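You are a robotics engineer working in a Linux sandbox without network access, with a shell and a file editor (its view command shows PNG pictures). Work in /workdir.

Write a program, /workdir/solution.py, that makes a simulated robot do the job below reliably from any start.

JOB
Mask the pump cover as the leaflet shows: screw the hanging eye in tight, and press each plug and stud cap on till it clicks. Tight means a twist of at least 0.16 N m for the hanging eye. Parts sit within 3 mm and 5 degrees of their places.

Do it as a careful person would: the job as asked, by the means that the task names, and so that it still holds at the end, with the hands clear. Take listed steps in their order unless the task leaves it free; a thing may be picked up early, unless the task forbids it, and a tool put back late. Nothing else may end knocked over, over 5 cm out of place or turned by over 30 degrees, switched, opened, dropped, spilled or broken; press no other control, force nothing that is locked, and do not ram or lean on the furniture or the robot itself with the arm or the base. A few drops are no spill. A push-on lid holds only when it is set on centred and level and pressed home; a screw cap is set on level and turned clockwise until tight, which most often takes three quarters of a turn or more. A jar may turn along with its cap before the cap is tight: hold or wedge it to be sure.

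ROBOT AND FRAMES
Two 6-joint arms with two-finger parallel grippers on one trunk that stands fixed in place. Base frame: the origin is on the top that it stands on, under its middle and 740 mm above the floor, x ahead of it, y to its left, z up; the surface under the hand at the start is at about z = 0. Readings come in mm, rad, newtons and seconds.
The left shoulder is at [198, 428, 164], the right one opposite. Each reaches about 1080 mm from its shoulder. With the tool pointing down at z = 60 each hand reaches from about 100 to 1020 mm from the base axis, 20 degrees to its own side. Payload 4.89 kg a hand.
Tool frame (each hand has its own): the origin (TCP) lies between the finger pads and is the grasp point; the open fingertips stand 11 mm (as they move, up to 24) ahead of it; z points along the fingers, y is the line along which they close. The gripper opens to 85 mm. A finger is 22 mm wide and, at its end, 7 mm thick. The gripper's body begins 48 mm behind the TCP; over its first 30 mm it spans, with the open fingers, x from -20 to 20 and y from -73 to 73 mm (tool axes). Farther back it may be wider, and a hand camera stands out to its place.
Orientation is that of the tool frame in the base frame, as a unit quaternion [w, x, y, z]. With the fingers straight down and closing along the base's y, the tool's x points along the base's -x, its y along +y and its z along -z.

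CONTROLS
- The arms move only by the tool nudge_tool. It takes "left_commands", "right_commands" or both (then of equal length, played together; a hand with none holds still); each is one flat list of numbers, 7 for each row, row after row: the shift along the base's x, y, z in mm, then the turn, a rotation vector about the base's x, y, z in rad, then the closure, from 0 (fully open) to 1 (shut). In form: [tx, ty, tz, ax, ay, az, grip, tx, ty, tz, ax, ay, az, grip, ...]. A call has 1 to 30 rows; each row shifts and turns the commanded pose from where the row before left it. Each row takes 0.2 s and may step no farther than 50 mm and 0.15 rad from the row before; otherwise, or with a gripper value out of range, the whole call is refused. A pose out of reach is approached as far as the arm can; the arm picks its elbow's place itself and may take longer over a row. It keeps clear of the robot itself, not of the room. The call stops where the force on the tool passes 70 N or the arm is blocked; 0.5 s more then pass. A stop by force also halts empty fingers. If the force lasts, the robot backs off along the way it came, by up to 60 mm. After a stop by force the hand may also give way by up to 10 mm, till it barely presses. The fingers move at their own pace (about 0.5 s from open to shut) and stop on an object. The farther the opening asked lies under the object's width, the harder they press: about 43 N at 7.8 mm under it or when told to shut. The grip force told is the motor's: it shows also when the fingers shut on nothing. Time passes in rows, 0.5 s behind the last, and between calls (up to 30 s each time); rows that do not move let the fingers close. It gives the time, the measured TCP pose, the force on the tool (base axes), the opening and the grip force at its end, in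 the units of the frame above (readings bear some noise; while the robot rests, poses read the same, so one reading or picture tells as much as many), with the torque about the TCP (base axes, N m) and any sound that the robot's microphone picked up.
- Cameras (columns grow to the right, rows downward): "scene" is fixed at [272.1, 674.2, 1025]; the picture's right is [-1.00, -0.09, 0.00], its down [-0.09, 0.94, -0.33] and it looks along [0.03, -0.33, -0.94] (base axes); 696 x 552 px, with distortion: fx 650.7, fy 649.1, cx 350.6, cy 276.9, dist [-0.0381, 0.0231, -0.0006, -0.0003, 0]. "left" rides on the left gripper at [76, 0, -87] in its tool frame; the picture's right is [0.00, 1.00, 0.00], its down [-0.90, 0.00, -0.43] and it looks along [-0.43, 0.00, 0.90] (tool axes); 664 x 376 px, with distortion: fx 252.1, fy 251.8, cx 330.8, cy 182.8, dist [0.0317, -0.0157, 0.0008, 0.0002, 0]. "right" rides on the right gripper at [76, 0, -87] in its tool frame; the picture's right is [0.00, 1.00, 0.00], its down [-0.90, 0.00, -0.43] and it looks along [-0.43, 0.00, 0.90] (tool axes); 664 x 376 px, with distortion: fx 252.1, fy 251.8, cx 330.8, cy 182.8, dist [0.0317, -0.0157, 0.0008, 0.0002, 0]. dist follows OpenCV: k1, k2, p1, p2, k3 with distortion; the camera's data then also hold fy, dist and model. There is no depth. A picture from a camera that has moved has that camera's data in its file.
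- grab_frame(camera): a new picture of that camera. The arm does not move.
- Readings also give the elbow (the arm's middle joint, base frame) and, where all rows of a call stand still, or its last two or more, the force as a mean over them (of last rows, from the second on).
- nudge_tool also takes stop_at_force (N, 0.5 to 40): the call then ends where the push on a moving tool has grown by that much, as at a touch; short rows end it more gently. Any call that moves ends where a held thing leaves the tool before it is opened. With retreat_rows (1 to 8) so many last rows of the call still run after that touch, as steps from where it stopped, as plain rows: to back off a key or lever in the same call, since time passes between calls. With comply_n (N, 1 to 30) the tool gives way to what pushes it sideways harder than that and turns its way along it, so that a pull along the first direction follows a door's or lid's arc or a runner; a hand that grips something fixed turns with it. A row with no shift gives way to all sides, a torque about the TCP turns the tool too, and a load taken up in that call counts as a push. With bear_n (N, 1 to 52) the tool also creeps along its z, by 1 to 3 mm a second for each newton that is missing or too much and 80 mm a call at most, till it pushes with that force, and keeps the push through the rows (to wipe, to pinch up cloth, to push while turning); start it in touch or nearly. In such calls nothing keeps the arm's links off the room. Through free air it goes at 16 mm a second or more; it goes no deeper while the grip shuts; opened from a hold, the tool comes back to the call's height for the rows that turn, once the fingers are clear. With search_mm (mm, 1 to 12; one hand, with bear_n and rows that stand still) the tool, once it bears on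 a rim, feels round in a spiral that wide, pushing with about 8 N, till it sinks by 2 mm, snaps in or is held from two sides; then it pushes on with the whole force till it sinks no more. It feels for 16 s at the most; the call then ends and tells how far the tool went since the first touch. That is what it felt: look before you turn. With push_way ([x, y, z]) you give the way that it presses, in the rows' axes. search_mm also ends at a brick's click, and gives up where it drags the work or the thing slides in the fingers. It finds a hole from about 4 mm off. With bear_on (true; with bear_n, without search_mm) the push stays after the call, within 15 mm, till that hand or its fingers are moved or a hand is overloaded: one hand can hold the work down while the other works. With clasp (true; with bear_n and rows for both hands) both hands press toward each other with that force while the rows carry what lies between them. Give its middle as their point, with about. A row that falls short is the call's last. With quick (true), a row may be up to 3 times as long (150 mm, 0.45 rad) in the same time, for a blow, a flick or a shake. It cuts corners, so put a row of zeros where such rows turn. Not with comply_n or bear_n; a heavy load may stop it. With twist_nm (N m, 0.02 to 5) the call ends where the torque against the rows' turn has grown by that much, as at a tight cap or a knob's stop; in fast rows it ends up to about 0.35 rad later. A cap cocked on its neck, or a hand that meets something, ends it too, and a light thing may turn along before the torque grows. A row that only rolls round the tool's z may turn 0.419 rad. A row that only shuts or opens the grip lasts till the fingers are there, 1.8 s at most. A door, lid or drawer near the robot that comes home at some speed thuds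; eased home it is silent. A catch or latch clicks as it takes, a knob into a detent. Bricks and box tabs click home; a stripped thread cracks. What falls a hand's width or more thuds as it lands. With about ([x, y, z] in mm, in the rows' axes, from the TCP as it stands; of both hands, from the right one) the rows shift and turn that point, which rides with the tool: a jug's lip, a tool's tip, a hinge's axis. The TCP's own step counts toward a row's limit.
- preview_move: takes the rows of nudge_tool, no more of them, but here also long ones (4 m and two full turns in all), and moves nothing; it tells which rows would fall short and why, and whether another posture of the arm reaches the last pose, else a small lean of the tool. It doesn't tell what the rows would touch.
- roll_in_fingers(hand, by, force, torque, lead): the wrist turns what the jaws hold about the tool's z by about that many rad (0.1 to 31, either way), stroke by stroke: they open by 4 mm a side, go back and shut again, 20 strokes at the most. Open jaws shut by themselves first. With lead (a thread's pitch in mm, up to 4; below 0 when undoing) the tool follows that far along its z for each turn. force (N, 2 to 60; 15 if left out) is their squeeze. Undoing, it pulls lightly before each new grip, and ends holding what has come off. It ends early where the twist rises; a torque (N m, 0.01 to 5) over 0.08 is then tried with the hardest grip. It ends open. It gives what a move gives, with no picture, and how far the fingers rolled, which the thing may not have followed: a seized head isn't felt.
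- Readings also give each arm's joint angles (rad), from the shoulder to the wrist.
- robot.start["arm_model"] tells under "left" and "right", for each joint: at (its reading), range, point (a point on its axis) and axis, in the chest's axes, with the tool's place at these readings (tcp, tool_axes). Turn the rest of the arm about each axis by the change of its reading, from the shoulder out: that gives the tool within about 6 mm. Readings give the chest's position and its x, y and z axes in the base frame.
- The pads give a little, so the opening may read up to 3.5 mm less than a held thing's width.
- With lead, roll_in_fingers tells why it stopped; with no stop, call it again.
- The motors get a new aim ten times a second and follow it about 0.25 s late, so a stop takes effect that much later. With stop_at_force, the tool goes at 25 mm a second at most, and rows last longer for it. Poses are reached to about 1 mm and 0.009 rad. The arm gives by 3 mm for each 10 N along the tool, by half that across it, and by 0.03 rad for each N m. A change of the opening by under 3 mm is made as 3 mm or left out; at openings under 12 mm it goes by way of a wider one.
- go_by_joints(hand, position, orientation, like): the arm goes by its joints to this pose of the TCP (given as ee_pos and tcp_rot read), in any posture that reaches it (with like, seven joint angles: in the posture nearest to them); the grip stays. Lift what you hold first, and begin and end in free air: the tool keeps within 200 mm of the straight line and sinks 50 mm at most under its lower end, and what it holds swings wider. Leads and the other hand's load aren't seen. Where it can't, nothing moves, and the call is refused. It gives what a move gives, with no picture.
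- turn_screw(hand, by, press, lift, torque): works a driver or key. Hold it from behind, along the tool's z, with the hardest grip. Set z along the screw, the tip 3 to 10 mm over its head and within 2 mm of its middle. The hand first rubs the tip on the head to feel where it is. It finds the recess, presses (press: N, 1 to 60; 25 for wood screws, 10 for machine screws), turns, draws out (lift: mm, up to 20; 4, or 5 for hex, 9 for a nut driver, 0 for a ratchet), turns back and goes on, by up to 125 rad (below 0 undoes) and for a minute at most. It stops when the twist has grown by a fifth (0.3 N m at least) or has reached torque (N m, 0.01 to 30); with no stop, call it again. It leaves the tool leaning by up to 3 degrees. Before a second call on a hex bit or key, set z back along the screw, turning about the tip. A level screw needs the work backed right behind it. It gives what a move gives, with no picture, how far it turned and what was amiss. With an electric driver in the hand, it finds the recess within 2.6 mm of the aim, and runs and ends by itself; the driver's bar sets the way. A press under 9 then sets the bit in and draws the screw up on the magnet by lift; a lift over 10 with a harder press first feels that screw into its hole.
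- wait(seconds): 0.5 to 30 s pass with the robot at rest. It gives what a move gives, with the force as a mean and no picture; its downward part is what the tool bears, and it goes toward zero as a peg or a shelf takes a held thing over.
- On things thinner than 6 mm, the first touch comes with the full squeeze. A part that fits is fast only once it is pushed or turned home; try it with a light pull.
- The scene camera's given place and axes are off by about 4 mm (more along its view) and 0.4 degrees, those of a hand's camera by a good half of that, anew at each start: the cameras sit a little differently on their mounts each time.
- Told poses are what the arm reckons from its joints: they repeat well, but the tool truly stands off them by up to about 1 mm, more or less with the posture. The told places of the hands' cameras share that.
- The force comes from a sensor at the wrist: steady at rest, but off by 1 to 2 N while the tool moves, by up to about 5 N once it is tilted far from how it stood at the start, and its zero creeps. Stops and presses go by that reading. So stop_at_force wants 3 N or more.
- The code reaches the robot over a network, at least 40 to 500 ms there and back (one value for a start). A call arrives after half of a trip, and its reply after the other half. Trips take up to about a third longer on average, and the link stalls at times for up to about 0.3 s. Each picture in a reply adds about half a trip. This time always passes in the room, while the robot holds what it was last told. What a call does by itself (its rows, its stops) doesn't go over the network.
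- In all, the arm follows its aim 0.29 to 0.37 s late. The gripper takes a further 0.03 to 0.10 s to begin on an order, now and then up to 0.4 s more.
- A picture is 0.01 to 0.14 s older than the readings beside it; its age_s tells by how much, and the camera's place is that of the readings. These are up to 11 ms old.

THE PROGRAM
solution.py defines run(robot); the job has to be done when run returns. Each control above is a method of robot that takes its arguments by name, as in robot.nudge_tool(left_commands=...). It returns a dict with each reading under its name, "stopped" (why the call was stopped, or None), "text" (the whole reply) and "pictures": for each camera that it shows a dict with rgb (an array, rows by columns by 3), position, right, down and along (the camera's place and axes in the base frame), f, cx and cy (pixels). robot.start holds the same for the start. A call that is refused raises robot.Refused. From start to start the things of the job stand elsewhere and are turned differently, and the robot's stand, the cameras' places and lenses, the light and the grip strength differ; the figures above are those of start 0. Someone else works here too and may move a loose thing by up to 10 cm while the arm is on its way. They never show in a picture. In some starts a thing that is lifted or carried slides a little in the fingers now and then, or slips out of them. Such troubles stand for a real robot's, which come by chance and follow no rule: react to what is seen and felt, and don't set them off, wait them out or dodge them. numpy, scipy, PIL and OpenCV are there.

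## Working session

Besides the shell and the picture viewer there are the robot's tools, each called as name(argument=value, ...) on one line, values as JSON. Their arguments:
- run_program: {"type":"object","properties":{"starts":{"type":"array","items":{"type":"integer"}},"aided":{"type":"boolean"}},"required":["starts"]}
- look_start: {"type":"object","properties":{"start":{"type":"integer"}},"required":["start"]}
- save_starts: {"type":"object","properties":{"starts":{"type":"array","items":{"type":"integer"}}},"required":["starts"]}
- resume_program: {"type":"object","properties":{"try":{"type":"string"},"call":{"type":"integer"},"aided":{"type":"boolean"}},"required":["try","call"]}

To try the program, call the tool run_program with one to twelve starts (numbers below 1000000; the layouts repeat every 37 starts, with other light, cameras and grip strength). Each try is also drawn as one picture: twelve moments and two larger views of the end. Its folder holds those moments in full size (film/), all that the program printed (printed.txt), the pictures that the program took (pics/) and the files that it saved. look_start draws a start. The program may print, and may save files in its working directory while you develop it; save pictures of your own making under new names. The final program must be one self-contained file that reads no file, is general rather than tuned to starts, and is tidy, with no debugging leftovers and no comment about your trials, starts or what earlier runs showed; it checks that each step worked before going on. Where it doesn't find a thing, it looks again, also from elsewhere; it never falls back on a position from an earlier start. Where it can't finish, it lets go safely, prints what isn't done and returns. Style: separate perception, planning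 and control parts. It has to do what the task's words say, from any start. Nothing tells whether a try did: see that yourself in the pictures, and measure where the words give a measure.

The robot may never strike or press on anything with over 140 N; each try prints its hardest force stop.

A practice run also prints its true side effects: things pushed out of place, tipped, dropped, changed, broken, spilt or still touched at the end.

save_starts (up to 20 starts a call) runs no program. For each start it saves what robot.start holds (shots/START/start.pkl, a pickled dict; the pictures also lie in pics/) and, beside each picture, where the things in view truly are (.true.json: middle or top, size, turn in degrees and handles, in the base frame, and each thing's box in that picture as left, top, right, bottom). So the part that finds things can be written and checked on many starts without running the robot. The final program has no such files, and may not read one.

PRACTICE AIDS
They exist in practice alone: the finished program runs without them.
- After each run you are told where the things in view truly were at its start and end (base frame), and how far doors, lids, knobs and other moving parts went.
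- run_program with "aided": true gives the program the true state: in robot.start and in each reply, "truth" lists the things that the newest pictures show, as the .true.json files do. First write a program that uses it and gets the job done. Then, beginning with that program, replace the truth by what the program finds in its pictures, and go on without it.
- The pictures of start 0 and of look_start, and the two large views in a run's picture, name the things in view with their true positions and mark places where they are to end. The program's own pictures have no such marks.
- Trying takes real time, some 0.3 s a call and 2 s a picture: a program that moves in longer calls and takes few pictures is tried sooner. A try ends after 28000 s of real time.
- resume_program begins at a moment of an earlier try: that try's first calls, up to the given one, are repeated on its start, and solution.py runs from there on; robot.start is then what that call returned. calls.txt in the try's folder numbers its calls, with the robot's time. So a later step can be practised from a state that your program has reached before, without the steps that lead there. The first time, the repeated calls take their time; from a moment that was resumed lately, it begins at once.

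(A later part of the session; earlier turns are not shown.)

run_program(starts=[100,101,102,103,104,105,106,107,108,109,110,111])

```text
start 100: the program ran to its end; ended at 929 s after 532 calls; force stops 0; side effects: none; picture: runs/038_start100/film.png
truly, at the start (base frame, mm): pump cover middle [307.0, -200.0, 25.0], turned -44.0 degrees; small plug middle [212.0, 75.0, 7.0], turned 39.0 degrees; stud cap middle [531.0, -333.0, 7.0], turned -3.0 degrees; stud cap middle [448.0, -283.0, 7.0], turned 145.0 degrees; stud cap middle [558.0, -400.0, 7.0], turned 154.0 degrees; stud cap middle [324.0, -405.0, 7.0], turned 57.0 degrees; hanging eye middle [235.0, -36.0, 8.0], turned 15.0 degrees; leaflet middle [587.0, -95.0, 133.0], turned -48.0 degrees; peg board middle [428.0, -371.0, 11.0], turned -45.0 degrees; plug block middle [120.0, -64.0, 11.0], turned -45.0 degrees
truly, at the end (base frame, mm): pump cover middle [306.0, -199.0, 25.0], turned -44.0 degrees; large plug middle [297.0, -208.0, 53.0], turned 57.0 degrees; small plug middle [354.0, -247.0, 42.0], turned 40.0 degrees; small plug middle [257.0, -152.0, 42.0], turned 65.0 degrees; stud cap middle [331.0, -296.0, 30.0], turned -92.0 degrees; stud cap middle [208.0, -176.0, 30.0], turned 100.0 degrees; stud cap middle [403.0, -223.0, 30.0], turned -68.0 degrees; stud cap middle [280.0, -103.0, 30.0], turned 71.0 degrees; hanging eye middle [342.0, -162.0, 45.0], turned -7.0 degrees; leaflet middle [587.0, -95.0, 133.0], turned -48.0 degrees; peg board middle [428.0, -371.0, 11.0], turned -45.0 degrees; plug block middle [120.0, -64.0, 11.0], turned -45.0 degrees

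start 101: the program ran to its end; ended at 1432 s after 777 calls; force stops 0; side effects: none; picture: runs/038_start101/film.png
truly, at the start (base frame, mm): pump cover middle [279.0, -217.0, 25.0], turned -48.0 degrees; large plug middle [-50.0, -94.0, 17.0], turned 33.0 degrees; small plug middle [132.0, -266.0, 7.0], turned -74.0 degrees; stud cap middle [218.0, -328.0, 7.0], turned -66.0 degrees; stud cap middle [381.0, -171.0, 7.0], turned -48.0 degrees; stud cap middle [401.0, -382.0, 19.0], turned 36.0 degrees; stud cap middle [473.0, -250.0, 7.0], turned 135.0 degrees; hanging eye middle [290.0, -54.0, 8.0], turned 11.0 degrees; leaflet middle [472.0, 8.0, 133.0], turned -41.0 degrees; peg board middle [380.0, -449.0, 11.0], turned -71.0 degrees
truly, at the end (base frame, mm): pump cover middle [279.0, -217.0, 25.0], turned -48.0 degrees; large plug middle [270.0, -225.0, 53.0], turned -90.0 degrees; small plug middle [325.0, -267.0, 42.0], turned -97.0 degrees; small plug middle [233.0, -166.0, 42.0], turned -81.0 degrees; stud cap middle [259.0, -119.0, 30.0], turned -32.0 degrees; stud cap middle [183.0, -187.0, 30.0], turned 102.0 degrees; stud cap middle [374.0, -246.0, 30.0], turned -80.0 degrees; stud cap middle [299.0, -315.0, 30.0], turned -75.0 degrees; hanging eye middle [317.0, -182.0, 45.0], turned 26.0 degrees; plug block middle [120.0, -64.0, 11.0], turned -45.0 degrees; leaflet middle [472.0, 8.0, 133.0], turned -41.0 degrees; peg board middle [380.0, -449.0, 11.0], turned -71.0 degrees

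start 102: the program ran to its end; ended at 1108 s after 596 calls; force stops 0; side effects: none; picture: runs/038_start102/film.png
truly, at the start (base frame, mm): pump cover middle [275.0, 219.0, 25.0], turned 134.0 degrees; large plug middle [424.0, 297.0, 17.0], turned -112.0 degrees; small plug middle [355.0, 465.0, 7.0], turned 133.0 degrees; small plug middle [337.0, 324.0, 7.0], turned -85.0 degrees; stud cap middle [105.0, 233.0, 7.0], turned -74.0 degrees; stud cap middle [199.0, 46.0, 7.0], turned -178.0 degrees; stud cap middle [256.0, 448.0, 7.0], turned -32.0 degrees; stud cap middle [211.0, 100.0, 7.0], turned -14.0 degrees; hanging eye middle [497.0, 326.0, 8.0], turned 48.0 degrees; leaflet middle [582.0, 161.0, 133.0], turned -138.0 degrees; plug block middle [500.0, 431.0, 11.0], turned -136.0 degrees
truly, at the end (base frame, mm): pump cover middle [275.0, 220.0, 25.0], turned 134.0 degrees; large plug middle [284.0, 229.0, 53.0], turned -144.0 degrees; small plug middle [322.0, 171.0, 42.0], turned -168.0 degrees; small plug middle [228.0, 269.0, 42.0], turned -55.0 degrees; stud cap middle [371.0, 194.0, 30.0], turned 90.0 degrees; stud cap middle [179.0, 247.0, 30.0], turned -106.0 degrees; stud cap middle [252.0, 318.0, 30.0], turned 48.0 degrees; stud cap middle [298.0, 123.0, 30.0], turned -88.0 degrees; hanging eye middle [238.0, 184.0, 45.0], turned -41.0 degrees; peg board middle [124.0, 138.0, 11.0], turned -135.0 degrees; leaflet middle [582.0, 161.0, 133.0], turned -138.0 degrees; plug block middle [500.0, 431.0, 11.0], turned -136.0 degrees

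start 103: the program ran to its end; ended at 1012 s after 584 calls; force stops 0; side effects: none; picture: runs/038_start103/film.png
truly, at the start (base frame, mm): pump cover middle [283.0, -212.0, 25.0], turned -45.0 degrees; large plug middle [92.0, 60.0, 17.0], turned 34.0 degrees; small plug middle [73.0, -264.0, 7.0], turned 45.0 degrees; small plug middle [9.0, -186.0, 7.0], turned 143.0 degrees; stud cap middle [411.0, -295.0, 7.0], turned 75.0 degrees; stud cap middle [349.0, -424.0, 7.0], turned -120.0 degrees; stud cap middle [267.0, -346.0, 7.0], turned 124.0 degrees; stud cap middle [400.0, -181.0, 7.0], turned -142.0 degrees; hanging eye middle [210.0, -2.0, 8.0], turned -18.0 degrees; leaflet middle [559.0, -94.0, 133.0], turned -51.0 degrees; peg board middle [436.0, -389.0, 11.0], turned -25.0 degrees; plug block middle [149.0, -64.0, 11.0], turned -40.0 degrees
truly, at the end (base frame, mm): pump cover middle [282.0, -212.0, 25.0], turned -45.0 degrees; large plug middle [274.0, -221.0, 53.0], turned 18.0 degrees; small plug middle [331.0, -260.0, 42.0], turned -110.0 degrees; small plug middle [234.0, -164.0, 42.0], turned 139.0 degrees; stud cap middle [379.0, -237.0, 30.0], turned -41.0 degrees; stud cap middle [257.0, -115.0, 30.0], turned 63.0 degrees; stud cap middle [185.0, -188.0, 30.0], turned 173.0 degrees; stud cap middle [307.0, -309.0, 30.0], turned -67.0 degrees; hanging eye middle [319.0, -175.0, 45.0], turned -116.0 degrees; plug block middle [149.0, -64.0, 11.0], turned -40.0 degrees; leaflet middle [559.0, -94.0, 133.0], turned -51.0 degrees; peg board middle [436.0, -389.0, 11.0], turned -25.0 degrees

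start 104: the program ran to its end; ended at 1224 s after 588 calls; force stops 0; side effects: none; picture: runs/038_start104/film.png
truly, at the start (base frame, mm): pump cover middle [282.0, 283.0, 25.0], turned -32.0 degrees; large plug middle [525.0, 307.0, 17.0], turned -1.0 degrees; small plug middle [592.0, 449.0, 7.0], turned 20.0 degrees; small plug middle [340.0, 436.0, 7.0], turned -5.0 degrees; stud cap middle [107.0, 166.0, 19.0], turned -67.0 degrees; stud cap middle [305.0, 71.0, 7.0], turned -12.0 degrees; stud cap middle [242.0, 8.0, 7.0], turned -21.0 degrees; stud cap middle [159.0, 93.0, 19.0], turned 10.0 degrees; hanging eye middle [477.0, 517.0, 8.0], turned -135.0 degrees; leaflet middle [548.0, 56.0, 133.0], turned -134.0 degrees; plug block middle [467.0, 410.0, 11.0], turned -135.0 degrees; peg board middle [109.0, 141.0, 11.0], turned -171.0 degrees
truly, at the end (base frame, mm): pump cover middle [283.0, 283.0, 25.0], turned -32.0 degrees; large plug middle [277.0, 273.0, 53.0], turned -3.0 degrees; small plug middle [341.0, 247.0, 42.0], turned 36.0 degrees; small plug middle [225.0, 319.0, 42.0], turned -70.0 degrees; stud cap middle [383.0, 281.0, 30.0], turned 89.0 degrees; stud cap middle [329.0, 194.0, 30.0], turned -86.0 degrees; stud cap middle [236.0, 371.0, 30.0], turned 81.0 degrees; stud cap middle [183.0, 285.0, 30.0], turned -105.0 degrees; hanging eye middle [310.0, 327.0, 45.0], turned -113.0 degrees; leaflet middle [548.0, 56.0, 133.0], turned -134.0 degrees; plug block middle [467.0, 410.0, 11.0], turned -135.0 degrees; peg board middle [109.0, 141.0, 11.0], turned -171.0 degrees

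start 105: the program ran to its end; ended at 1250 s after 723 calls; force stops 0; side effects: none; picture: runs/038_start105/film.png
truly, at the start (base frame, mm): pump cover middle [315.0, 276.0, 25.0], turned -124.0 degrees; large plug middle [614.0, 327.0, 17.0], turned 161.0 degrees; small plug middle [533.0, 495.0, 7.0], turned 138.0 degrees; small plug middle [291.0, 457.0, 7.0], turned -169.0 degrees; stud cap middle [199.0, 357.0, 7.0], turned -59.0 degrees; stud cap middle [251.0, 124.0, 7.0], turned -9.0 degrees; stud cap middle [178.0, 46.0, 7.0], turned 167.0 degrees; hanging eye middle [481.0, 353.0, 8.0], turned -36.0 degrees; leaflet middle [430.0, 27.0, 133.0], turned -127.0 degrees; plug block middle [431.0, 445.0, 11.0], turned -135.0 degrees
truly, at the end (base frame, mm): pump cover middle [316.0, 276.0, 25.0], turned -125.0 degrees; large plug middle [306.0, 283.0, 53.0], turned 126.0 degrees; small plug middle [355.0, 331.0, 42.0], turned 85.0 degrees; small plug middle [277.0, 220.0, 42.0], turned -135.0 degrees; stud cap middle [324.0, 375.0, 30.0], turned 89.0 degrees; stud cap middle [225.0, 235.0, 30.0], turned -95.0 degrees; stud cap middle [308.0, 176.0, 30.0], turned 121.0 degrees; stud cap middle [407.0, 317.0, 30.0], turned 41.0 degrees; hanging eye middle [359.0, 246.0, 45.0], turned -41.0 degrees; leaflet middle [430.0, 27.0, 133.0], turned -127.0 degrees; plug block middle [431.0, 445.0, 11.0], turned -135.0 degrees; peg board middle [49.0, 216.0, 11.0], turned -130.0 degrees

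start 106: the program ran to its end; ended at 1169 s after 610 calls; force stops 0; side effects: none; picture: runs/038_start106/film.png
truly, at the start (base frame, mm): pump cover middle [281.0, 216.0, 25.0], turned -139.0 degrees; large plug middle [568.0, 458.0, 17.0], turned -136.0 degrees; small plug middle [367.0, 564.0, 7.0], turned -49.0 degrees; small plug middle [351.0, 118.0, 7.0], turned -156.0 degrees; stud cap middle [173.0, 151.0, 7.0], turned -119.0 degrees; stud cap middle [193.0, 301.0, 7.0], turned -83.0 degrees; stud cap middle [135.0, 231.0, 7.0], turned 0.0 degrees; hanging eye middle [331.0, 471.0, 8.0], turned 89.0 degrees; leaflet middle [515.0, 32.0, 133.0], turned -124.0 degrees; plug block middle [390.0, 403.0, 11.0], turned -140.0 degrees
truly, at the end (base frame, mm): pump cover middle [281.0, 217.0, 25.0], turned -139.0 degrees; large plug middle [273.0, 226.0, 53.0], turned -140.0 degrees; small plug middle [333.0, 261.0, 42.0], turned -81.0 degrees; small plug middle [230.0, 172.0, 42.0], turned -104.0 degrees; stud cap middle [313.0, 312.0, 30.0], turned 123.0 degrees; stud cap middle [250.0, 122.0, 30.0], turned -138.0 degrees; stud cap middle [380.0, 234.0, 30.0], turned 51.0 degrees; stud cap middle [183.0, 199.0, 30.0], turned -97.0 degrees; hanging eye middle [315.0, 177.0, 45.0], turned -177.0 degrees; peg board middle [85.0, 95.0, 11.0], turned -133.0 degrees; leaflet middle [515.0, 32.0, 133.0], turned -124.0 degrees; plug block middle [390.0, 403.0, 11.0], turned -140.0 degrees

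start 107: the program ran to its end; ended at 871 s after 523 calls; force stops 0; side effects: none; picture: runs/038_start107/film.png
truly, at the start (base frame, mm): pump cover middle [283.0, 212.0, 25.0], turned -135.0 degrees; large plug middle [581.0, 332.0, 17.0], turned 143.0 degrees; small plug middle [371.0, 99.0, 7.0], turned 160.0 degrees; small plug middle [408.0, 163.0, 7.0], turned -164.0 degrees; stud cap middle [236.0, 302.0, 7.0], turned 117.0 degrees; stud cap middle [81.0, 155.0, 7.0], turned 2.0 degrees; stud cap middle [143.0, -23.0, 7.0], turned 23.0 degrees; stud cap middle [105.0, 107.0, 19.0], turned -61.0 degrees; hanging eye middle [532.0, 301.0, 8.0], turned -44.0 degrees; leaflet middle [491.0, -27.0, 133.0], turned -138.0 degrees; plug block middle [431.0, 375.0, 11.0], turned -135.0 degrees; peg board middle [124.0, 67.0, 11.0], turned -135.0 degrees
truly, at the end (base frame, mm): pump cover middle [282.0, 212.0, 25.0], turned -135.0 degrees; large plug middle [274.0, 221.0, 53.0], turned 159.0 degrees; small plug middle [234.0, 164.0, 42.0], turned 175.0 degrees; small plug middle [331.0, 260.0, 42.0], turned -85.0 degrees; stud cap middle [186.0, 188.0, 30.0], turned -151.0 degrees; stud cap middle [257.0, 115.0, 30.0], turned -104.0 degrees; stud cap middle [308.0, 309.0, 30.0], turned 22.0 degrees; stud cap middle [379.0, 237.0, 30.0], turned -32.0 degrees; hanging eye middle [319.0, 175.0, 45.0], turned -50.0 degrees; peg board middle [124.0, 67.0, 11.0], turned -135.0 degrees; leaflet middle [491.0, -27.0, 133.0], turned -138.0 degrees; plug block middle [431.0, 375.0, 11.0], turned -135.0 degrees

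start 108: the program ran to its end; ended at 1109 s after 664 calls; force stops 0; side effects: none; picture: runs/038_start108/film.png
truly, at the start (base frame, mm): pump cover middle [278.0, -207.0, 25.0], turned -41.0 degrees; small plug middle [170.0, -344.0, 7.0], turned 65.0 degrees; small plug middle [114.0, -226.0, 7.0], turned 139.0 degrees; stud cap middle [451.0, -216.0, 7.0], turned 1.0 degrees; stud cap middle [289.0, -382.0, 7.0], turned -56.0 degrees; stud cap middle [457.0, -428.0, 19.0], turned 175.0 degrees; stud cap middle [534.0, -313.0, 7.0], turned 1.0 degrees; hanging eye middle [271.0, -56.0, 8.0], turned 143.0 degrees; leaflet middle [430.0, 16.0, 133.0], turned -51.0 degrees; peg board middle [408.0, -445.0, 11.0], turned -34.0 degrees; plug block middle [120.0, -64.0, 11.0], turned -45.0 degrees
truly, at the end (base frame, mm): pump cover middle [277.0, -207.0, 25.0], turned -41.0 degrees; large plug middle [269.0, -216.0, 53.0], turned 86.0 degrees; small plug middle [226.0, -162.0, 42.0], turned -64.0 degrees; small plug middle [328.0, -251.0, 42.0], turned -109.0 degrees; stud cap middle [308.0, -302.0, 30.0], turned -57.0 degrees; stud cap middle [246.0, -112.0, 30.0], turned 107.0 degrees; stud cap middle [375.0, -225.0, 30.0], turned -71.0 degrees; stud cap middle [179.0, -189.0, 30.0], turned 122.0 degrees; hanging eye middle [311.0, -168.0, 45.0], turned 28.0 degrees; peg board middle [408.0, -445.0, 11.0], turned -34.0 degrees; leaflet middle [430.0, 16.0, 133.0], turned -51.0 degrees; plug block middle [120.0, -64.0, 11.0], turned -45.0 degrees

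start 109: the program ran to its end; ended at 925 s after 526 calls; force stops 0; side effects: none; picture: runs/038_start109/film.png
truly, at the start (base frame, mm): pump cover middle [252.0, -183.0, 25.0], turned 51.0 degrees; large plug middle [92.0, -133.0, 17.0], turned 42.0 degrees; small plug middle [253.0, -374.0, 7.0], turned 111.0 degrees; small plug middle [414.0, -215.0, 7.0], turned 142.0 degrees; stud cap middle [304.0, -433.0, 7.0], turned -100.0 degrees; stud cap middle [418.0, -342.0, 19.0], turned -78.0 degrees; stud cap middle [379.0, -261.0, 7.0], turned 124.0 degrees; stud cap middle [340.0, -443.0, 7.0], turned -40.0 degrees; hanging eye middle [81.0, 79.0, 8.0], turned 100.0 degrees; leaflet middle [489.0, -23.0, 133.0], turned -43.0 degrees; peg board middle [479.0, -326.0, 11.0], turned -19.0 degrees; plug block middle [165.0, 31.0, 11.0], turned -45.0 degrees
truly, at the end (base frame, mm): pump cover middle [252.0, -183.0, 25.0], turned 51.0 degrees; large plug middle [261.0, -191.0, 53.0], turned -17.0 degrees; small plug middle [294.0, -130.0, 42.0], turned 122.0 degrees; small plug middle [209.0, -236.0, 42.0], turned -61.0 degrees; stud cap middle [238.0, -282.0, 30.0], turned 9.0 degrees; stud cap middle [266.0, -84.0, 30.0], turned 108.0 degrees; stud cap middle [158.0, -218.0, 30.0], turned 104.0 degrees; stud cap middle [345.0, -148.0, 30.0], turned -87.0 degrees; hanging eye middle [211.0, -151.0, 45.0], turned -170.0 degrees; peg board middle [479.0, -326.0, 11.0], turned -19.0 degrees; leaflet middle [489.0, -23.0, 133.0], turned -43.0 degrees; plug block middle [165.0, 31.0, 11.0], turned -45.0 degrees

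start 110: the program ran to its end; ended at 933 s after 549 calls; force stops 0; side effects: none; picture: runs/038_start110/film.png
truly, at the start (base frame, mm): pump cover middle [293.0, 218.0, 25.0], turned -139.0 degrees; large plug middle [445.0, 550.0, 17.0], turned 52.0 degrees; small plug middle [502.0, 526.0, 7.0], turned 86.0 degrees; small plug middle [534.0, 309.0, 7.0], turned 137.0 degrees; stud cap middle [374.0, 144.0, 7.0], turned -112.0 degrees; stud cap middle [199.0, 34.0, 7.0], turned -73.0 degrees; stud cap middle [213.0, 15.0, 7.0], turned 20.0 degrees; hanging eye middle [368.0, 446.0, 8.0], turned -149.0 degrees; leaflet middle [571.0, 57.0, 133.0], turned -125.0 degrees; peg board middle [130.0, 68.0, 11.0], turned -116.0 degrees; plug block middle [431.0, 375.0, 11.0], turned -135.0 degrees
truly, at the end (base frame, mm): pump cover middle [292.0, 218.0, 25.0], turned -138.0 degrees; large plug middle [284.0, 227.0, 53.0], turned 50.0 degrees; small plug middle [343.0, 263.0, 42.0], turned 64.0 degrees; small plug middle [241.0, 172.0, 42.0], turned -173.0 degrees; stud cap middle [390.0, 236.0, 30.0], turned 71.0 degrees; stud cap middle [194.0, 199.0, 30.0], turned 152.0 degrees; stud cap middle [262.0, 122.0, 30.0], turned -50.0 degrees; stud cap middle [323.0, 313.0, 30.0], turned 24.0 degrees; hanging eye middle [327.0, 179.0, 45.0], turned -158.0 degrees; plug block middle [431.0, 375.0, 11.0], turned -135.0 degrees; leaflet middle [571.0, 57.0, 133.0], turned -125.0 degrees; peg board middle [130.0, 68.0, 11.0], turned -116.0 degrees

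start 111: the program ran to its end; ended at 1108 s after 580 calls; force stops 0; side effects: none; picture: runs/038_start111/film.png
truly, at the start (base frame, mm): pump cover middle [270.0, 276.0, 25.0], turned -134.0 degrees; large plug middle [370.0, 534.0, 22.0], turned -129.0 degrees; small plug middle [191.0, 412.0, 7.0], turned -130.0 degrees; small plug middle [479.0, 592.0, 7.0], turned 91.0 degrees; stud cap middle [45.0, 164.0, 19.0], turned 4.0 degrees; stud cap middle [296.0, 154.0, 7.0], turned 121.0 degrees; stud cap middle [406.0, 245.0, 7.0], turned 73.0 degrees; stud cap middle [168.0, 68.0, 7.0], turned -140.0 degrees; hanging eye middle [372.0, 201.0, 8.0], turned -79.0 degrees; leaflet middle [520.0, 72.0, 133.0], turned -146.0 degrees; peg board middle [44.0, 174.0, 11.0], turned -127.0 degrees
truly, at the end (base frame, mm): pump cover middle [270.0, 276.0, 25.0], turned -134.0 degrees; large plug middle [261.0, 285.0, 53.0], turned 173.0 degrees; small plug middle [223.0, 228.0, 42.0], turned -90.0 degrees; small plug middle [317.0, 325.0, 42.0], turned 56.0 degrees; stud cap middle [367.0, 303.0, 30.0], turned -48.0 degrees; stud cap middle [247.0, 179.0, 30.0], turned -60.0 degrees; stud cap middle [293.0, 374.0, 30.0], turned 22.0 degrees; stud cap middle [173.0, 250.0, 30.0], turned -106.0 degrees; hanging eye middle [307.0, 240.0, 45.0], turned -49.0 degrees; leaflet middle [520.0, 72.0, 133.0], turned -146.0 degrees; peg board middle [44.0, 174.0, 11.0], turned -127.0 degrees; plug block middle [367.0, 491.0, 11.0], turned -129.0 degrees
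```

View /workdir/runs/038_start105/film.png

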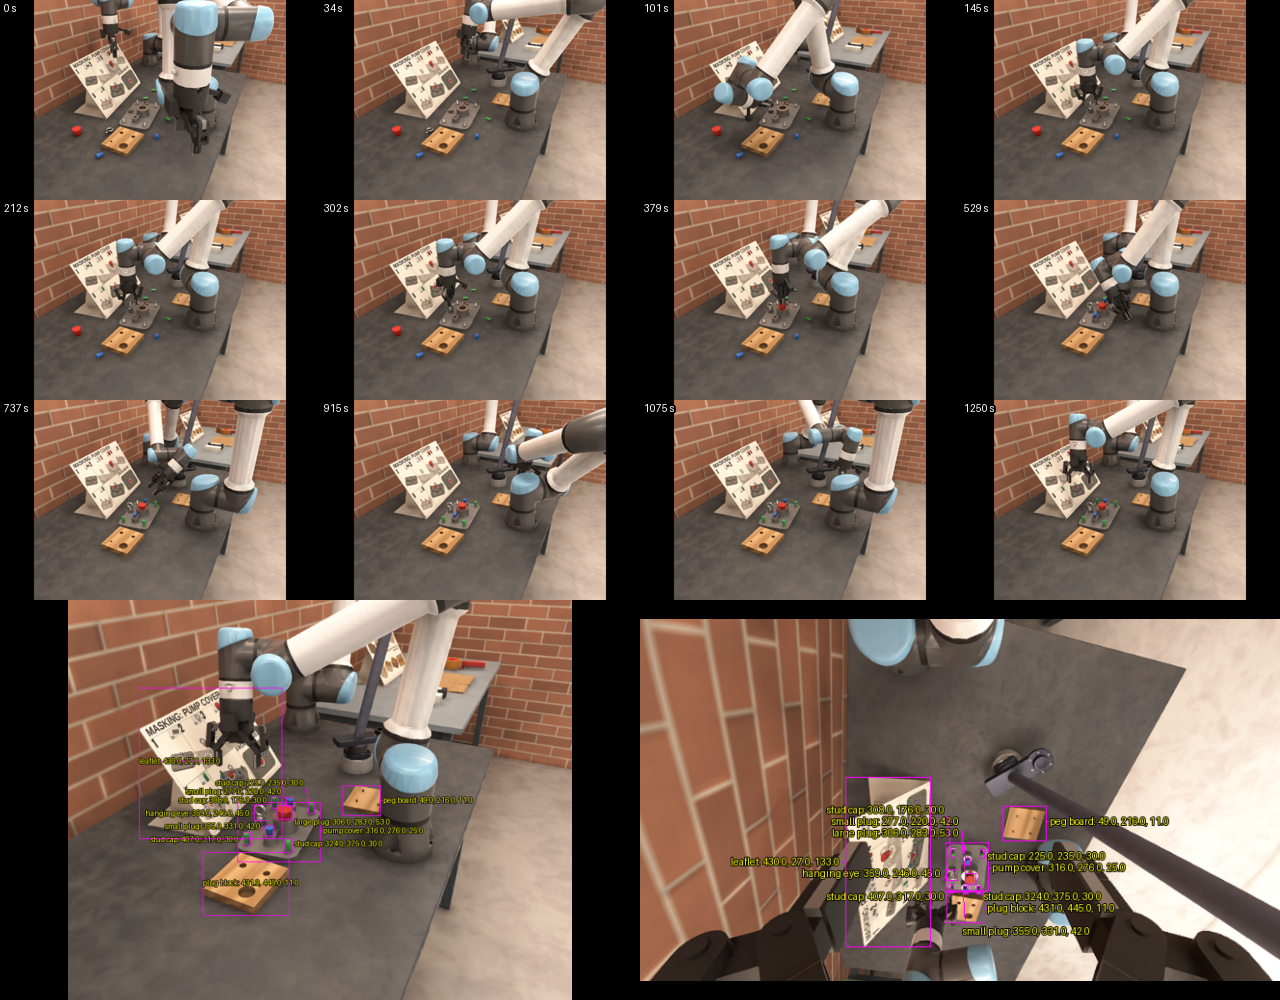

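```bash
cd /workdir && ls runs/038_start105 && cat runs/038_*/printed.txt | head; tail -5 runs/038_start105/calls.txt | cut -c1-300
cat dev/src/28_scene.py
```

```text
calls.txt
film
film.png
pics
printed.txt
solution.py
719 1243.2 s preview_move
720 1246.5 s nudge_tool
721 1246.6 s grab_frame
722 1249.3 s wait
723 1250.2 s nudge_tool
# ======================================================================================
# Perception: what is known of the bench
# ======================================================================================

def solids_of(parts):
    return [solid for part in parts for solid in part.solids()]


def seated_pose(cover, seat, depth, yaw=0.0):
    """A part, upright, with its lower end that far past the mouth of its seat."""
    return cover @ Pose(np.add(seat.mouth, UP * (seat.kind.foot - depth)), turn(UP * yaw))


class Scene:
    """The bench runs askew past the near arm, on the side that the fixed camera watches; a wall is behind it."""
    FRONT, WALL = -340.0, 480.0

    def __init__(self, start):
        camera = start["pictures"]["scene"]
        (_, y, z), (_, dy, dz) = camera["position"], camera["along"]
        side = 1 if y + dy * (100 - z) / dz > 0 else -1
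        self.near_side, self.far_side = ("left", "right")[::side]
        self.along, self.back = unit([1, side, 0]), unit([1, -side, 0])
        self.cover = self.leaflet = None
        self.holders = []   # as solids
        self.loose = []     # the parts that are still to be fitted
        self.fitted = {}    # the parts that are home, by their seats
        self.whole = False  # whether the last survey still holds

    def place(self, along, back, z=0.0):
        return np.multiply.outer(along, self.along) + np.multiply.outer(back, self.back) + UP * z

    def places(self, alongs, backs):
        return self.place(*np.meshgrid(alongs, backs)).reshape(-1, 3)

    def strip(self, front, back, top, start=-2000.0):
        """A solid that runs along the bench."""
        ends = self.place(np.array([start, 2000]), 0.0) @ np.cross(UP, self.back)
        return box((front, back), ends, (0, top)).moved(flat_pose(0, 0, azimuth_of(self.back)))

    def on_bench(self, point):
        return -250 < point @ self.along < 950 and self.FRONT + 20 < point @ self.back < 380

    def free_seats(self, kind):
        return [seat for seat in SEATS if seat.kind is kind and seat not in self.fitted]

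    def loose_of(self, kind):
        return [part for part in self.loose if part.kind is kind]

    def cover_solids(self):
        return moved(COVER_SOLIDS, self.cover) + solids_of(self.fitted.values()) if self.cover else []

    def solids(self, without=None):
        """All that an arm has to keep clear of; a generous guess stands in for what has not been found."""
        solids = [BENCH, self.strip(self.WALL, 900, 2000)] + POST_SOLIDS + self.holders + self.cover_solids()
        if self.leaflet:
            solids += moved(LEAFLET_SOLIDS, self.leaflet)
        else:
            solids += [self.strip(160, self.WALL, 150, 30), self.strip(230, self.WALL, 280, 30)]
        if not self.whole:
            solids.append(self.strip(self.FRONT, self.WALL, 70))
        parts = [part for part in self.loose if part.clear or part.kind is not EYE]
        return solids + solids_of(part for part in parts if without is None or part.pose is not without.pose)

    def hiders(self):
        return self.cover_solids() + self.holders + POST_SOLIDS

    def spot_cover(self, views):
        score, pose = find_cover(views, self.places(np.arange(0, 800, 4), np.arange(-240, 240, 4)))
        if score < 0.45:
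            raise Failure("the cover was not found")
        self.cover = pose

    def spot_leaflet(self, views):
        score, pose = find_leaflet(views, self.places(np.arange(100, 700, 16), np.arange(100, 340, 12)), self.back)
        self.leaflet = pose if score > 0.3 else None

    def spot_holders(self, views):
        woods = blob_places(shades_of(views, "wood", self._unsearched()), 16, 6000)
        seeds, self.holders = thinned(filter(self.on_bench, woods), 25), []
        for pattern, solids in ((block_pattern, BLOCK_SOLIDS), (board_pattern, BOARD_SOLIDS)):
            score, pose = find_holder(views, pattern, seeds)
            if score > 0.4:
                self.holders += moved(solids, pose)
                seeds = [seed for seed in seeds if norm(seed - pose.p) > 60]

    def refit_cover(self, views, parts=()):
        """Follows the cover if it has been pushed a little; the given parts may hide some of it."""
        def fit_from(pose):
            return fit_cover(views, pose, (4, 3, 2, 1.5, 1), solids_of([*self.fitted.values(), *parts]))

        fit = fit_from(self.cover)
        if fit.support < 0.5 and len(views) > 1:
            rough = climb(shades_of(views, "light"), cover_pattern(4), self.cover, level_spread(6, 0.04))[1]
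            fit = max(fit, fit_from(rough), key=lambda fit: fit.support)
        if fit.support < 0.3:
            self.whole = False
            raise Failure("the cover is not where it was")
        if fit.pose.gap(self.cover)[0] + 100 * fit.pose.gap(self.cover)[1] > 0.8:
            self.move_cover(fit.pose)

    def move_cover(self, pose):
        change = at_bench(pose) @ self.cover.inverse()
        self.fitted = {seat: replace(part, pose=change @ part.pose) for seat, part in self.fitted.items()}
        self.cover = at_bench(pose)

    def _unsearched(self):
        leaflet = moved(LEAFLET_SOLIDS, self.leaflet) if self.leaflet else []
        post = [replace(solid, radius=solid.radius + 15) for solid in POST_SOLIDS]
        return post + leaflet + solids_of(self.fitted.values())

    def _images(self, views, kind):
        if kind is EYE:
            return {view: steel_image(view, self._unsearched(), self.holders, self.cover) for view in views}
        return shades_of(views, kind.colour, self._unsearched())

    def review(self, views, middle=None, radius=120.0):
        """Searches the views for loose parts, about a place or all over."""
        def within(point):
            return self.on_bench(point) and (middle is None or norm((point - middle)[:2]) < radius)

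        if middle is None:
            self.loose = []
        for kind in filter(self.free_seats, (EYE, *COLOURED)):
            found = find_parts(self._images(views, kind), kind, self.hiders(), within)
            if kind is EYE and (middle is None or norm(self.cover(EYE_SEAT.mouth) - middle) < 80):
                standing = self.standing_part(views, EYE_SEAT)
                found += [standing] if standing and standing.support > (0.46 if middle is None else 0.38) else []
            self._merge(kind, found, within)

    def _merge(self, kind, found, searched):
        """Lets clear finds displace older beliefs; unclear ones only fill gaps."""
        def beside(part, others, gap):
            return any(norm(part.pose.p - other.pose.p) < gap for other in others)

        clear, wanted = [part for part in found if part.clear], len(self.free_seats(kind))
        older = [part for part in self.loose_of(kind) if not beside(part, clear, 12)]
        upheld = [part for part in older if not searched(part.pose.p) or part.clear and beside(part, found, 25)]
        parts = clear + upheld + [part for part in found if not beside(part, clear + upheld, 25)]
        parts += [part for part in older if not beside(part, parts, 12)]
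        if kind is EYE:     # other things may look like it, so the next best guesses are kept too
            parts, wanted = sorted(parts, key=lambda part: -part.likeness), 3
        self.loose = [part for part in self.loose if part.kind is not kind] + parts[:wanted]

    def doubt(self, parts):
        """Notes that these parts have to be looked at again."""
        self.loose = [replace(part, support=0.0) if part in parts else part for part in self.loose]

    def lose(self, kind, place):
        """Notes that a part has fallen somewhere about a place."""
        self.loose.append(Part(kind, lying_pose(kind, place, 0.0), support=0.0, likeness=1.0))

    def aligned(self, seat, part, depth):
        """A part that stands in a seat, set straight and that deep."""
        return replace(part, pose=seated_pose(self.cover, seat, depth, azimuth_of(self.cover.R.T @ part.pose.R[:, 0])))

    def seat_under(self, part, seats=None):
        """The one of the seats, or else of the free ones, that a part stands in; None if there is none."""
        for seat in seats or self.free_seats(part.kind):
            offset = part.pose.p - seated_pose(self.cover, seat, seat.depth).p
            if norm(offset[:2]) < 3.5 and offset[2] < seat.depth - 2 and angle_between(part.pose.axis, UP) < rad(14):
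                return seat
        return None

    def is_home(self, seat, part):
        return part is not None and norm(part.pose.p - seated_pose(self.cover, seat, seat.depth + seat.travel).p) < 2.8

    def standing_part(self, views, seat):
        """The part that the views show standing in a seat; None if they show none."""
        depths = seat.depth, seat.depth + seat.travel
        ways = product(depths, around(12)[:6]) if seat.kind is EYE else [(seat.depth, 0)]
        starts = [seated_pose(self.cover, seat, *way) for way in ways]
        others = [solid for solid in self.hiders() if solid.distance(starts[0].p) > 0]
        fits = [fit_freely(views, seat.kind, start, (4, 3, 2, 1.5), others, 2.0, 0.06) for start in starts]
        fit = max(fits, key=lambda fit: fit.support)
        part = Part(seat.kind, fit.pose, fit.support, 1.0)
        return part if fit.support > (0.28 if seat.kind is EYE else 0.45) and self.seat_under(part, [seat]) else None

    def spots(self, near):
        """Clear places on the bench for laying a part down, those on the way from a place to the cover first."""
        places = self.places(np.arange(50, 800, 25), np.arange(-200, 200, 25))
        room = np.min([solid.distance(places + UP * 10) for solid in self.solids()[1:]], 0)
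        way = norm(places - near, axis=1) + norm(places - self.cover.p, axis=1) - 3 * np.minimum(room, 110)
        return thinned([places[k] for k in np.argsort(way) if room[k] > 55], 70)
```

```bash
cd /workdir && cat dev/x_nook.py; for s in 1 5 8; do echo == $s; grep -v "fit_cover\|standing_part" runs/037_start$s/trace.txt | cut -c1-170 | tail -28 | head -22; done
```

```text
_stand=Worker.stand_in_seat; _DROPPED=set()
def _drop(self):
    kind=self.held.kind; key=len(self.scene.fitted); arm=self.arm
    if key in _DROPPED or kind is LARGE_PLUG or _ONLY: return _stand(self)
    _DROPPED.add(key); rng=np.random.default_rng(int(abs(self.scene.cover.p[0])*100)+key)
    spot=self.scene.cover([rng.choice([-1,1])*rng.uniform(28,46),rng.choice([22,22,-28]),0]); spot[2]=0
    if self.scene.cover.local(spot)[1]<0: spot=self.scene.cover([np.sign(self.scene.cover.local(spot)[0])*45,-24,0])
    tool=lay_down(self.held,self.width)[0]; sp=Space(self.chain,self.planner._solids(self.chain),self.width+RELEASE); P=[]
    for z in range(14,70,4):
        T=Pose.row([Pose(spot+UP*z,turn(UP*a)) for a in around(24)])@tool; P+=[Placing(T[k],sp.opening,-z) for k in np.flatnonzero(sp.shaft_room(T)>2)]
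    placing=self.hover_over(lambda: self.planner._handiest(self.chain,P)); arm.glide(placing.tool,step=4,stop_at_force=5)
    self.scene.doubt([self.let_go()]); raise Failure(f'dropped on purpose {placing.merit}')
Worker.stand_in_seat=_drop; _ONLY=[]
def _jr(self):
    self.far.arm.glide(self.far.arm.aim.shifted(UP * max(400 - self.far.arm.pose.p[2], 0)), step=15); self.far.park(); self.survey()
    if norm(self.scene.cover.p[:2]-[315,276])<4:
        _ONLY.append(1); old=Scene.loose_of
        Scene.loose_of=lambda s,k:[p for p in old(s,k) if k is not CAP or min(norm(p.pose.p[:2]-q) for q in ([178,46],[251,124],[199,357]))>12]
        return self.persist(self.fit_next,CAP)
    for kind in (LARGE_PLUG,SMALL_PLUG,SMALL_PLUG,CAP,CAP): self.persist(self.fit_next,kind)
Job.run=_jr
_FORCE=[]; _tk=Planner.taking; _gr=Planner._grasps; _sh=Worker.shove; _dr=Worker.stand_in_seat
def _tk2(s,parts,chains):
    on=[p for p in parts if (np.abs(s.scene.cover.local(p.pose.p)[:2])<[110,75]).all()]
    try: return _tk(s,on or parts,chains)
    except Failure:
        if not _FORCE: raise
        _FORCE.clear(); return _tk(s,on or parts,chains)
def _dr2(s):
    try: return _dr(s)
    except Failure as e:
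        if 'purpose' in str(e): _FORCE.append(1)
        raise
Planner.taking=_tk2; Planner._grasps=lambda s,*a:[] if _FORCE else _gr(s,*a); Worker.shove=lambda s,*a:(_FORCE.clear(),_sh(s,*a)); Worker.stand_in_seat=_dr2
== 1
[507] inspect <green [287.6 210.2  19. ] az-120 el0 s0.73 l0.65> 
[507] taking left <green [287.6 210.2  19. ] az-120 el0 s0.73 l0.65> SHOVE [260.9 209.6  41. ] by[  9.  -15.6   0. ] lean38 m56.2 (9s)
[515] shove None 
[524] review  
[524] inspect <green [292.6 202.6  19. ] az-120 el0 s0.69 l0.66> 
[524] !! taking no way to take the stud cap
[537] review  
[537] inspect <green [292.4 202.8  19. ] az-123 el0 s0.70 l0.66> 
[546] review  
[546] inspect <green [125.3 178.1   7. ] az21 el0 s0.87 l0.64> 
[546] !! taking no way to take the stud cap
[559] review  
[559] inspect <green [217.  271.5   7. ] az-111 el0 s0.82 l0.64> 
[568] review  
[568] inspect <green [125.5 178.2   7. ] az21 el0 s0.81 l0.65> 
[568] !! taking no way to take the stud cap
[581] review  
[581] inspect <green [292.4 202.8  19. ] az-122 el0 s0.77 l0.66> 
[590] review  
[590] inspect <green [125.4 178.1   7. ] az21 el0 s0.88 l0.64> 
[590] !! taking no way to take the stud cap
[603] review  
== 5
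[402] taking left <green [264.4 190.3  19. ] az-90 el0 s0.67 l0.64> SHOVE [253.6 211.4  42.8] by[ -9.  -15.6   0. ] lean42 m55.2 (14s)
[410] shove None 
[419] review  
[419] inspect <green [263.2 183.9  19. ] az-88 el0 s0.73 l0.63> 
[419] !! taking no way to take the stud cap
[432] review  
[432] inspect <green [263.3 184.3  19. ] az-88 el0 s0.73 l0.64> 
[441] review  
[441] inspect <green [ 55.9 143.5   7. ] az178 el0 s0.92 l0.62> 
[450] review  
[450] inspect <green [177.1 -46.1   7. ] az38 el0 s0.84 l0.63> 
[450] !! taking no way to take the stud cap
[463] review  
[463] inspect <green [263.7 184.4  19. ] az-86 el0 s0.69 l0.61> 
[472] review  
[472] inspect <green [177.5 -46.1   7. ] az38 el0 s0.87 l0.63> 
[481] review  
[481] inspect <green [119.8 174.9   7. ] az83 el0 s0.90 l0.63> 
[481] !! taking no way to take the stud cap
[494] review  
[494] inspect <green [177.5 -46.1   7. ] az38 el0 s0.86 l0.63> 
[503] review  
== 8
[461] taking right <green [ 262.6 -167.1   19. ] az96 el0 s0.80 l0.63> SHOVE [ 267.1 -139.6   44.9] by[15.6 -9.   0. ] lean51 m53.7 (23s)
[470] review  
[470] inspect <green [ 262.7 -167.    19. ] az95 el0 s0.76 l0.63> 
[470] taking right <green [ 262.7 -167.    19. ] az95 el0 s0.76 l0.63> SHOVE [ 267.2 -139.6   44.9] by[15.6 -9.   0. ] lean51 m53.7 (14s)
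[477] shove None 
[486] review  
[486] inspect <green [ 263.8 -167.8   19. ] az95 el0 s0.78 l0.63> (3s)
[486] taking right <green [ 263.8 -167.8   19. ] az95 el0 s0.78 l0.63> SHOVE [ 267.  -147.3   47.7] by[15.6 -9.   0. ] lean46 m52.9 (16s)
[495] review  
[495] inspect <green [ 263.5 -167.5   19. ] az95 el0 s0.75 l0.63> 
[495] taking right <green [ 263.5 -167.5   19. ] az95 el0 s0.75 l0.63> SHOVE [ 266.8 -147.1   47.7] by[15.6 -9.   0. ] lean46 m53.0 (10s)
[502] shove None 
[511] review  
[511] inspect <green [ 264.2 -168.1   19. ] az95 el0 s0.80 l0.63> (3s)
[511] !! taking no way to take the stud cap
[524] review  
[524] inspect <green [ 485.6 -396.    19. ] az93 el0 s0.78 l0.65> 
[533] review  
[533] inspect <green [ 264.  -168.3   19. ] az95 el0 s0.80 l0.65> 
[542] review  
[542] inspect <green [ 227.5 -296.7    7. ] az-44 el0 s0.75 l0.63> 
[551] review  
```

```bash
cd /workdir && cat tmp/w.py tmp/m2.py tmp/m4.py; cat tmp/m3.py | head -40
```

```text
import sys,time; sys.path.insert(0,'/workdir/dev')
from ana import *
LAY=pickle.load(open('/workdir/tmp/layouts.pkl','rb'))
UV=np.array([(np.dot(t['centre'],Scene(st).along),np.dot(t['centre'],Scene(st).back)) for st,T in LAY.values() for t in T if t['name'] in KINDS])
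def world(i,kind):
    st,T=LAY[i]; sc=Scene(st); fp=lambda t,d=0:flat_pose(*t['centre'][:2],rad(t['yaw']+d))
    sc.cover=fp(named(T,'pump cover')[0]); t=named(T,'leaflet')[0]; lf=fp(t) if fp(t).R[:,1]@sc.back>0 else fp(t,180); sc.leaflet=lf@Pose(np.array([0,-96.,0]))
    sc.holders=moved(BLOCK_SOLIDS,fp(named(T,'plug block')[0]))+moved(BOARD_SOLIDS,fp(named(T,'peg board')[0])); sc.whole=True
    chains=[Chain(s,st) for s in (sc.near_side,sc.far_side)]; pl=Planner(sc,chains,lambda c:np.array([0,0,1.8,1.8,1.57,0]))
    sc.fitted={s:Part(s.kind,seated_pose(sc.cover,s,s.depth)) for s in SEATS[:{CAP:6,SMALL_PLUG:3,EYE:0,LARGE_PLUG:1}[kind]]}
    return sc,pl,chains
def sample(rng,sc,chains,kind):
    obst=sc.solids()[2:]
    while True:
        u,v=UV[rng.integers(len(UV))]+rng.normal(0,25,2); p=sc.place(u,v)
        part=Part(kind,lying_pose(kind,p,rng.uniform(0,7)) if kind is not LARGE_PLUG else Pose(p+16.5*UP),1.,1.); b=part_balls(kind)
        gap=min((s.distance(part.pose(b[:,:3]))-b[:,3]).min() for s in obst); r=norm((p-chains[0].shoulder)[:2])
        if gap>0 and r>125 and norm(p)>78: return part,gap,r
import sys; sys.path.insert(0,'/workdir/tmp')
from w import *
old=Chain.solids
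Chain.solids=lambda s,q:(lambda L:shunned(L[:2],20)+L[2:])(old(s,q))
mode=sys.argv[1]; rng=np.random.default_rng(3); t0=time.time(); n=0; bad=[]; allp=[]
while time.time()-t0<float(sys.argv[2]):
    i=int(rng.integers(37)); kind=[CAP,CAP,CAP,CAP,SMALL_PLUG,SMALL_PLUG,EYE,LARGE_PLUG][rng.integers(8)]
    sc,pl,chains=world(i,kind); obst=sc.solids()[2:]+[pillar(*chains[0].shoulder[:2],100,75)]; b=part_balls(kind)
    while True:
        if mode=='cover': p=sc.cover([rng.uniform(-105,105),rng.uniform(-70,70),0]); z=12.2
        else: p=chains[0].shoulder+heading(azimuth_of(sc.back)+rng.uniform(-1.7,1.7))*rng.uniform(80,130); z=0
        part=Part(kind,lying_pose(kind,p,rng.uniform(0,7),z),1.,1.)
        if min((s.distance(part.pose(b[:,:3]))-b[:,3]).min() for s in obst)>-.3: break
    n+=1; sc.loose=[part]; r=norm((p-chains[0].shoulder)[:2])
    try: pl.taking([part],chains); allp.append((r,1))
    except Failure: allp.append((r,0)); bad.append((i,kind.name,part.pose.p,part.pose.R)); mode=='cover' and print(i,kind.name,sc.cover.local(part.pose.p),round(r),flush=True)
print(n,len(bad)); pickle.dump(bad,open(f'tmp/bad{mode}.pkl','wb')); a=np.array(allp)
if mode!='cover': print([(lo,int(((a[:,0]//10*10)==lo).sum()),int(a[(a[:,0]//10*10)==lo,1].sum())) for lo in range(80,130,10)])
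import sys; sys.path.insert(0,'/workdir/tmp')
from w import *
from m3 import draw
old=Chain.solids
Chain.solids=lambda s,q:(lambda L:shunned(L[:3],22)+L[2:])(old(s,q))
ims=[]; cases=pickle.load(open('tmp/badcover.pkl','rb'))+pickle.load(open('tmp/bad2.pkl','rb')); P=lying_pose(CAP,np.array([15.5,288.5,0]),rad(37)); cases.append((31,'stud cap',P.p,P.R))
for i,n,p,R in cases:
    sc,pl,ch=world(i,KINDS[n]); part=Part(KINDS[n],Pose(p,R),1.,1.); out=[]; t0=time.time(); im=None
    for k in range(4):
        sc.loose=[part]
        try: c,_,m=pl.taking([part],ch)
        except Failure: out.append('NONE'); break
        if not isinstance(m,Shove): out.append('grasp'); break
        out.append(f'{c.side} shove lean{np.degrees(np.arccos(-m.tool.R[2,2].clip(-1,1))):.0f} m{m.merit:.1f}')
        if im is None: im=draw(sc,part,[box((-11,11),(-7,7),(tip_reach(0)-8,tip_reach(0))).moved(T) for T in (m.tool,m.tool.shifted(m.shift))])
        part=replace(part,pose=part.pose.shifted(m.shift*.85))
    print(i,n,out,round(time.time()-t0),flush=True); ims.append(im if im is not None else draw(sc,part))
sheet(ims,5)
import sys; sys.path.insert(0,'/workdir/tmp')
from w import *
def draw(sc,part,extra=(),k=3,half=55):
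    im=np.full((2*half*k,2*half*k,3),255,np.uint8); px=lambda P:np.round(np.stack([(P[...,0]-part.pose.p[0]+half)*k,(half-P[...,1]+part.pose.p[1])*k],-1)).astype(np.int32)
    for L,c in ((sc.solids(part)[2:],(90,90,90)),(part.solids(),(0,160,0)),(extra,(255,0,0))):
        for s in L:
            if s.mesh[:,2].min()<80: cv2.polylines(im,[cv2.convexHull(px(s.mesh))],True,c,1)
    return im
if __name__=='__main__':
    ims=[]
    for i,n,p,R in pickle.load(open('tmp/badcover.pkl','rb'))+pickle.load(open('tmp/bad2.pkl','rb')):
        sc,pl,ch=world(i,KINDS[n]); ims.append(draw(sc,Part(KINDS[n],Pose(p,R))))
    sheet(ims,4)
```

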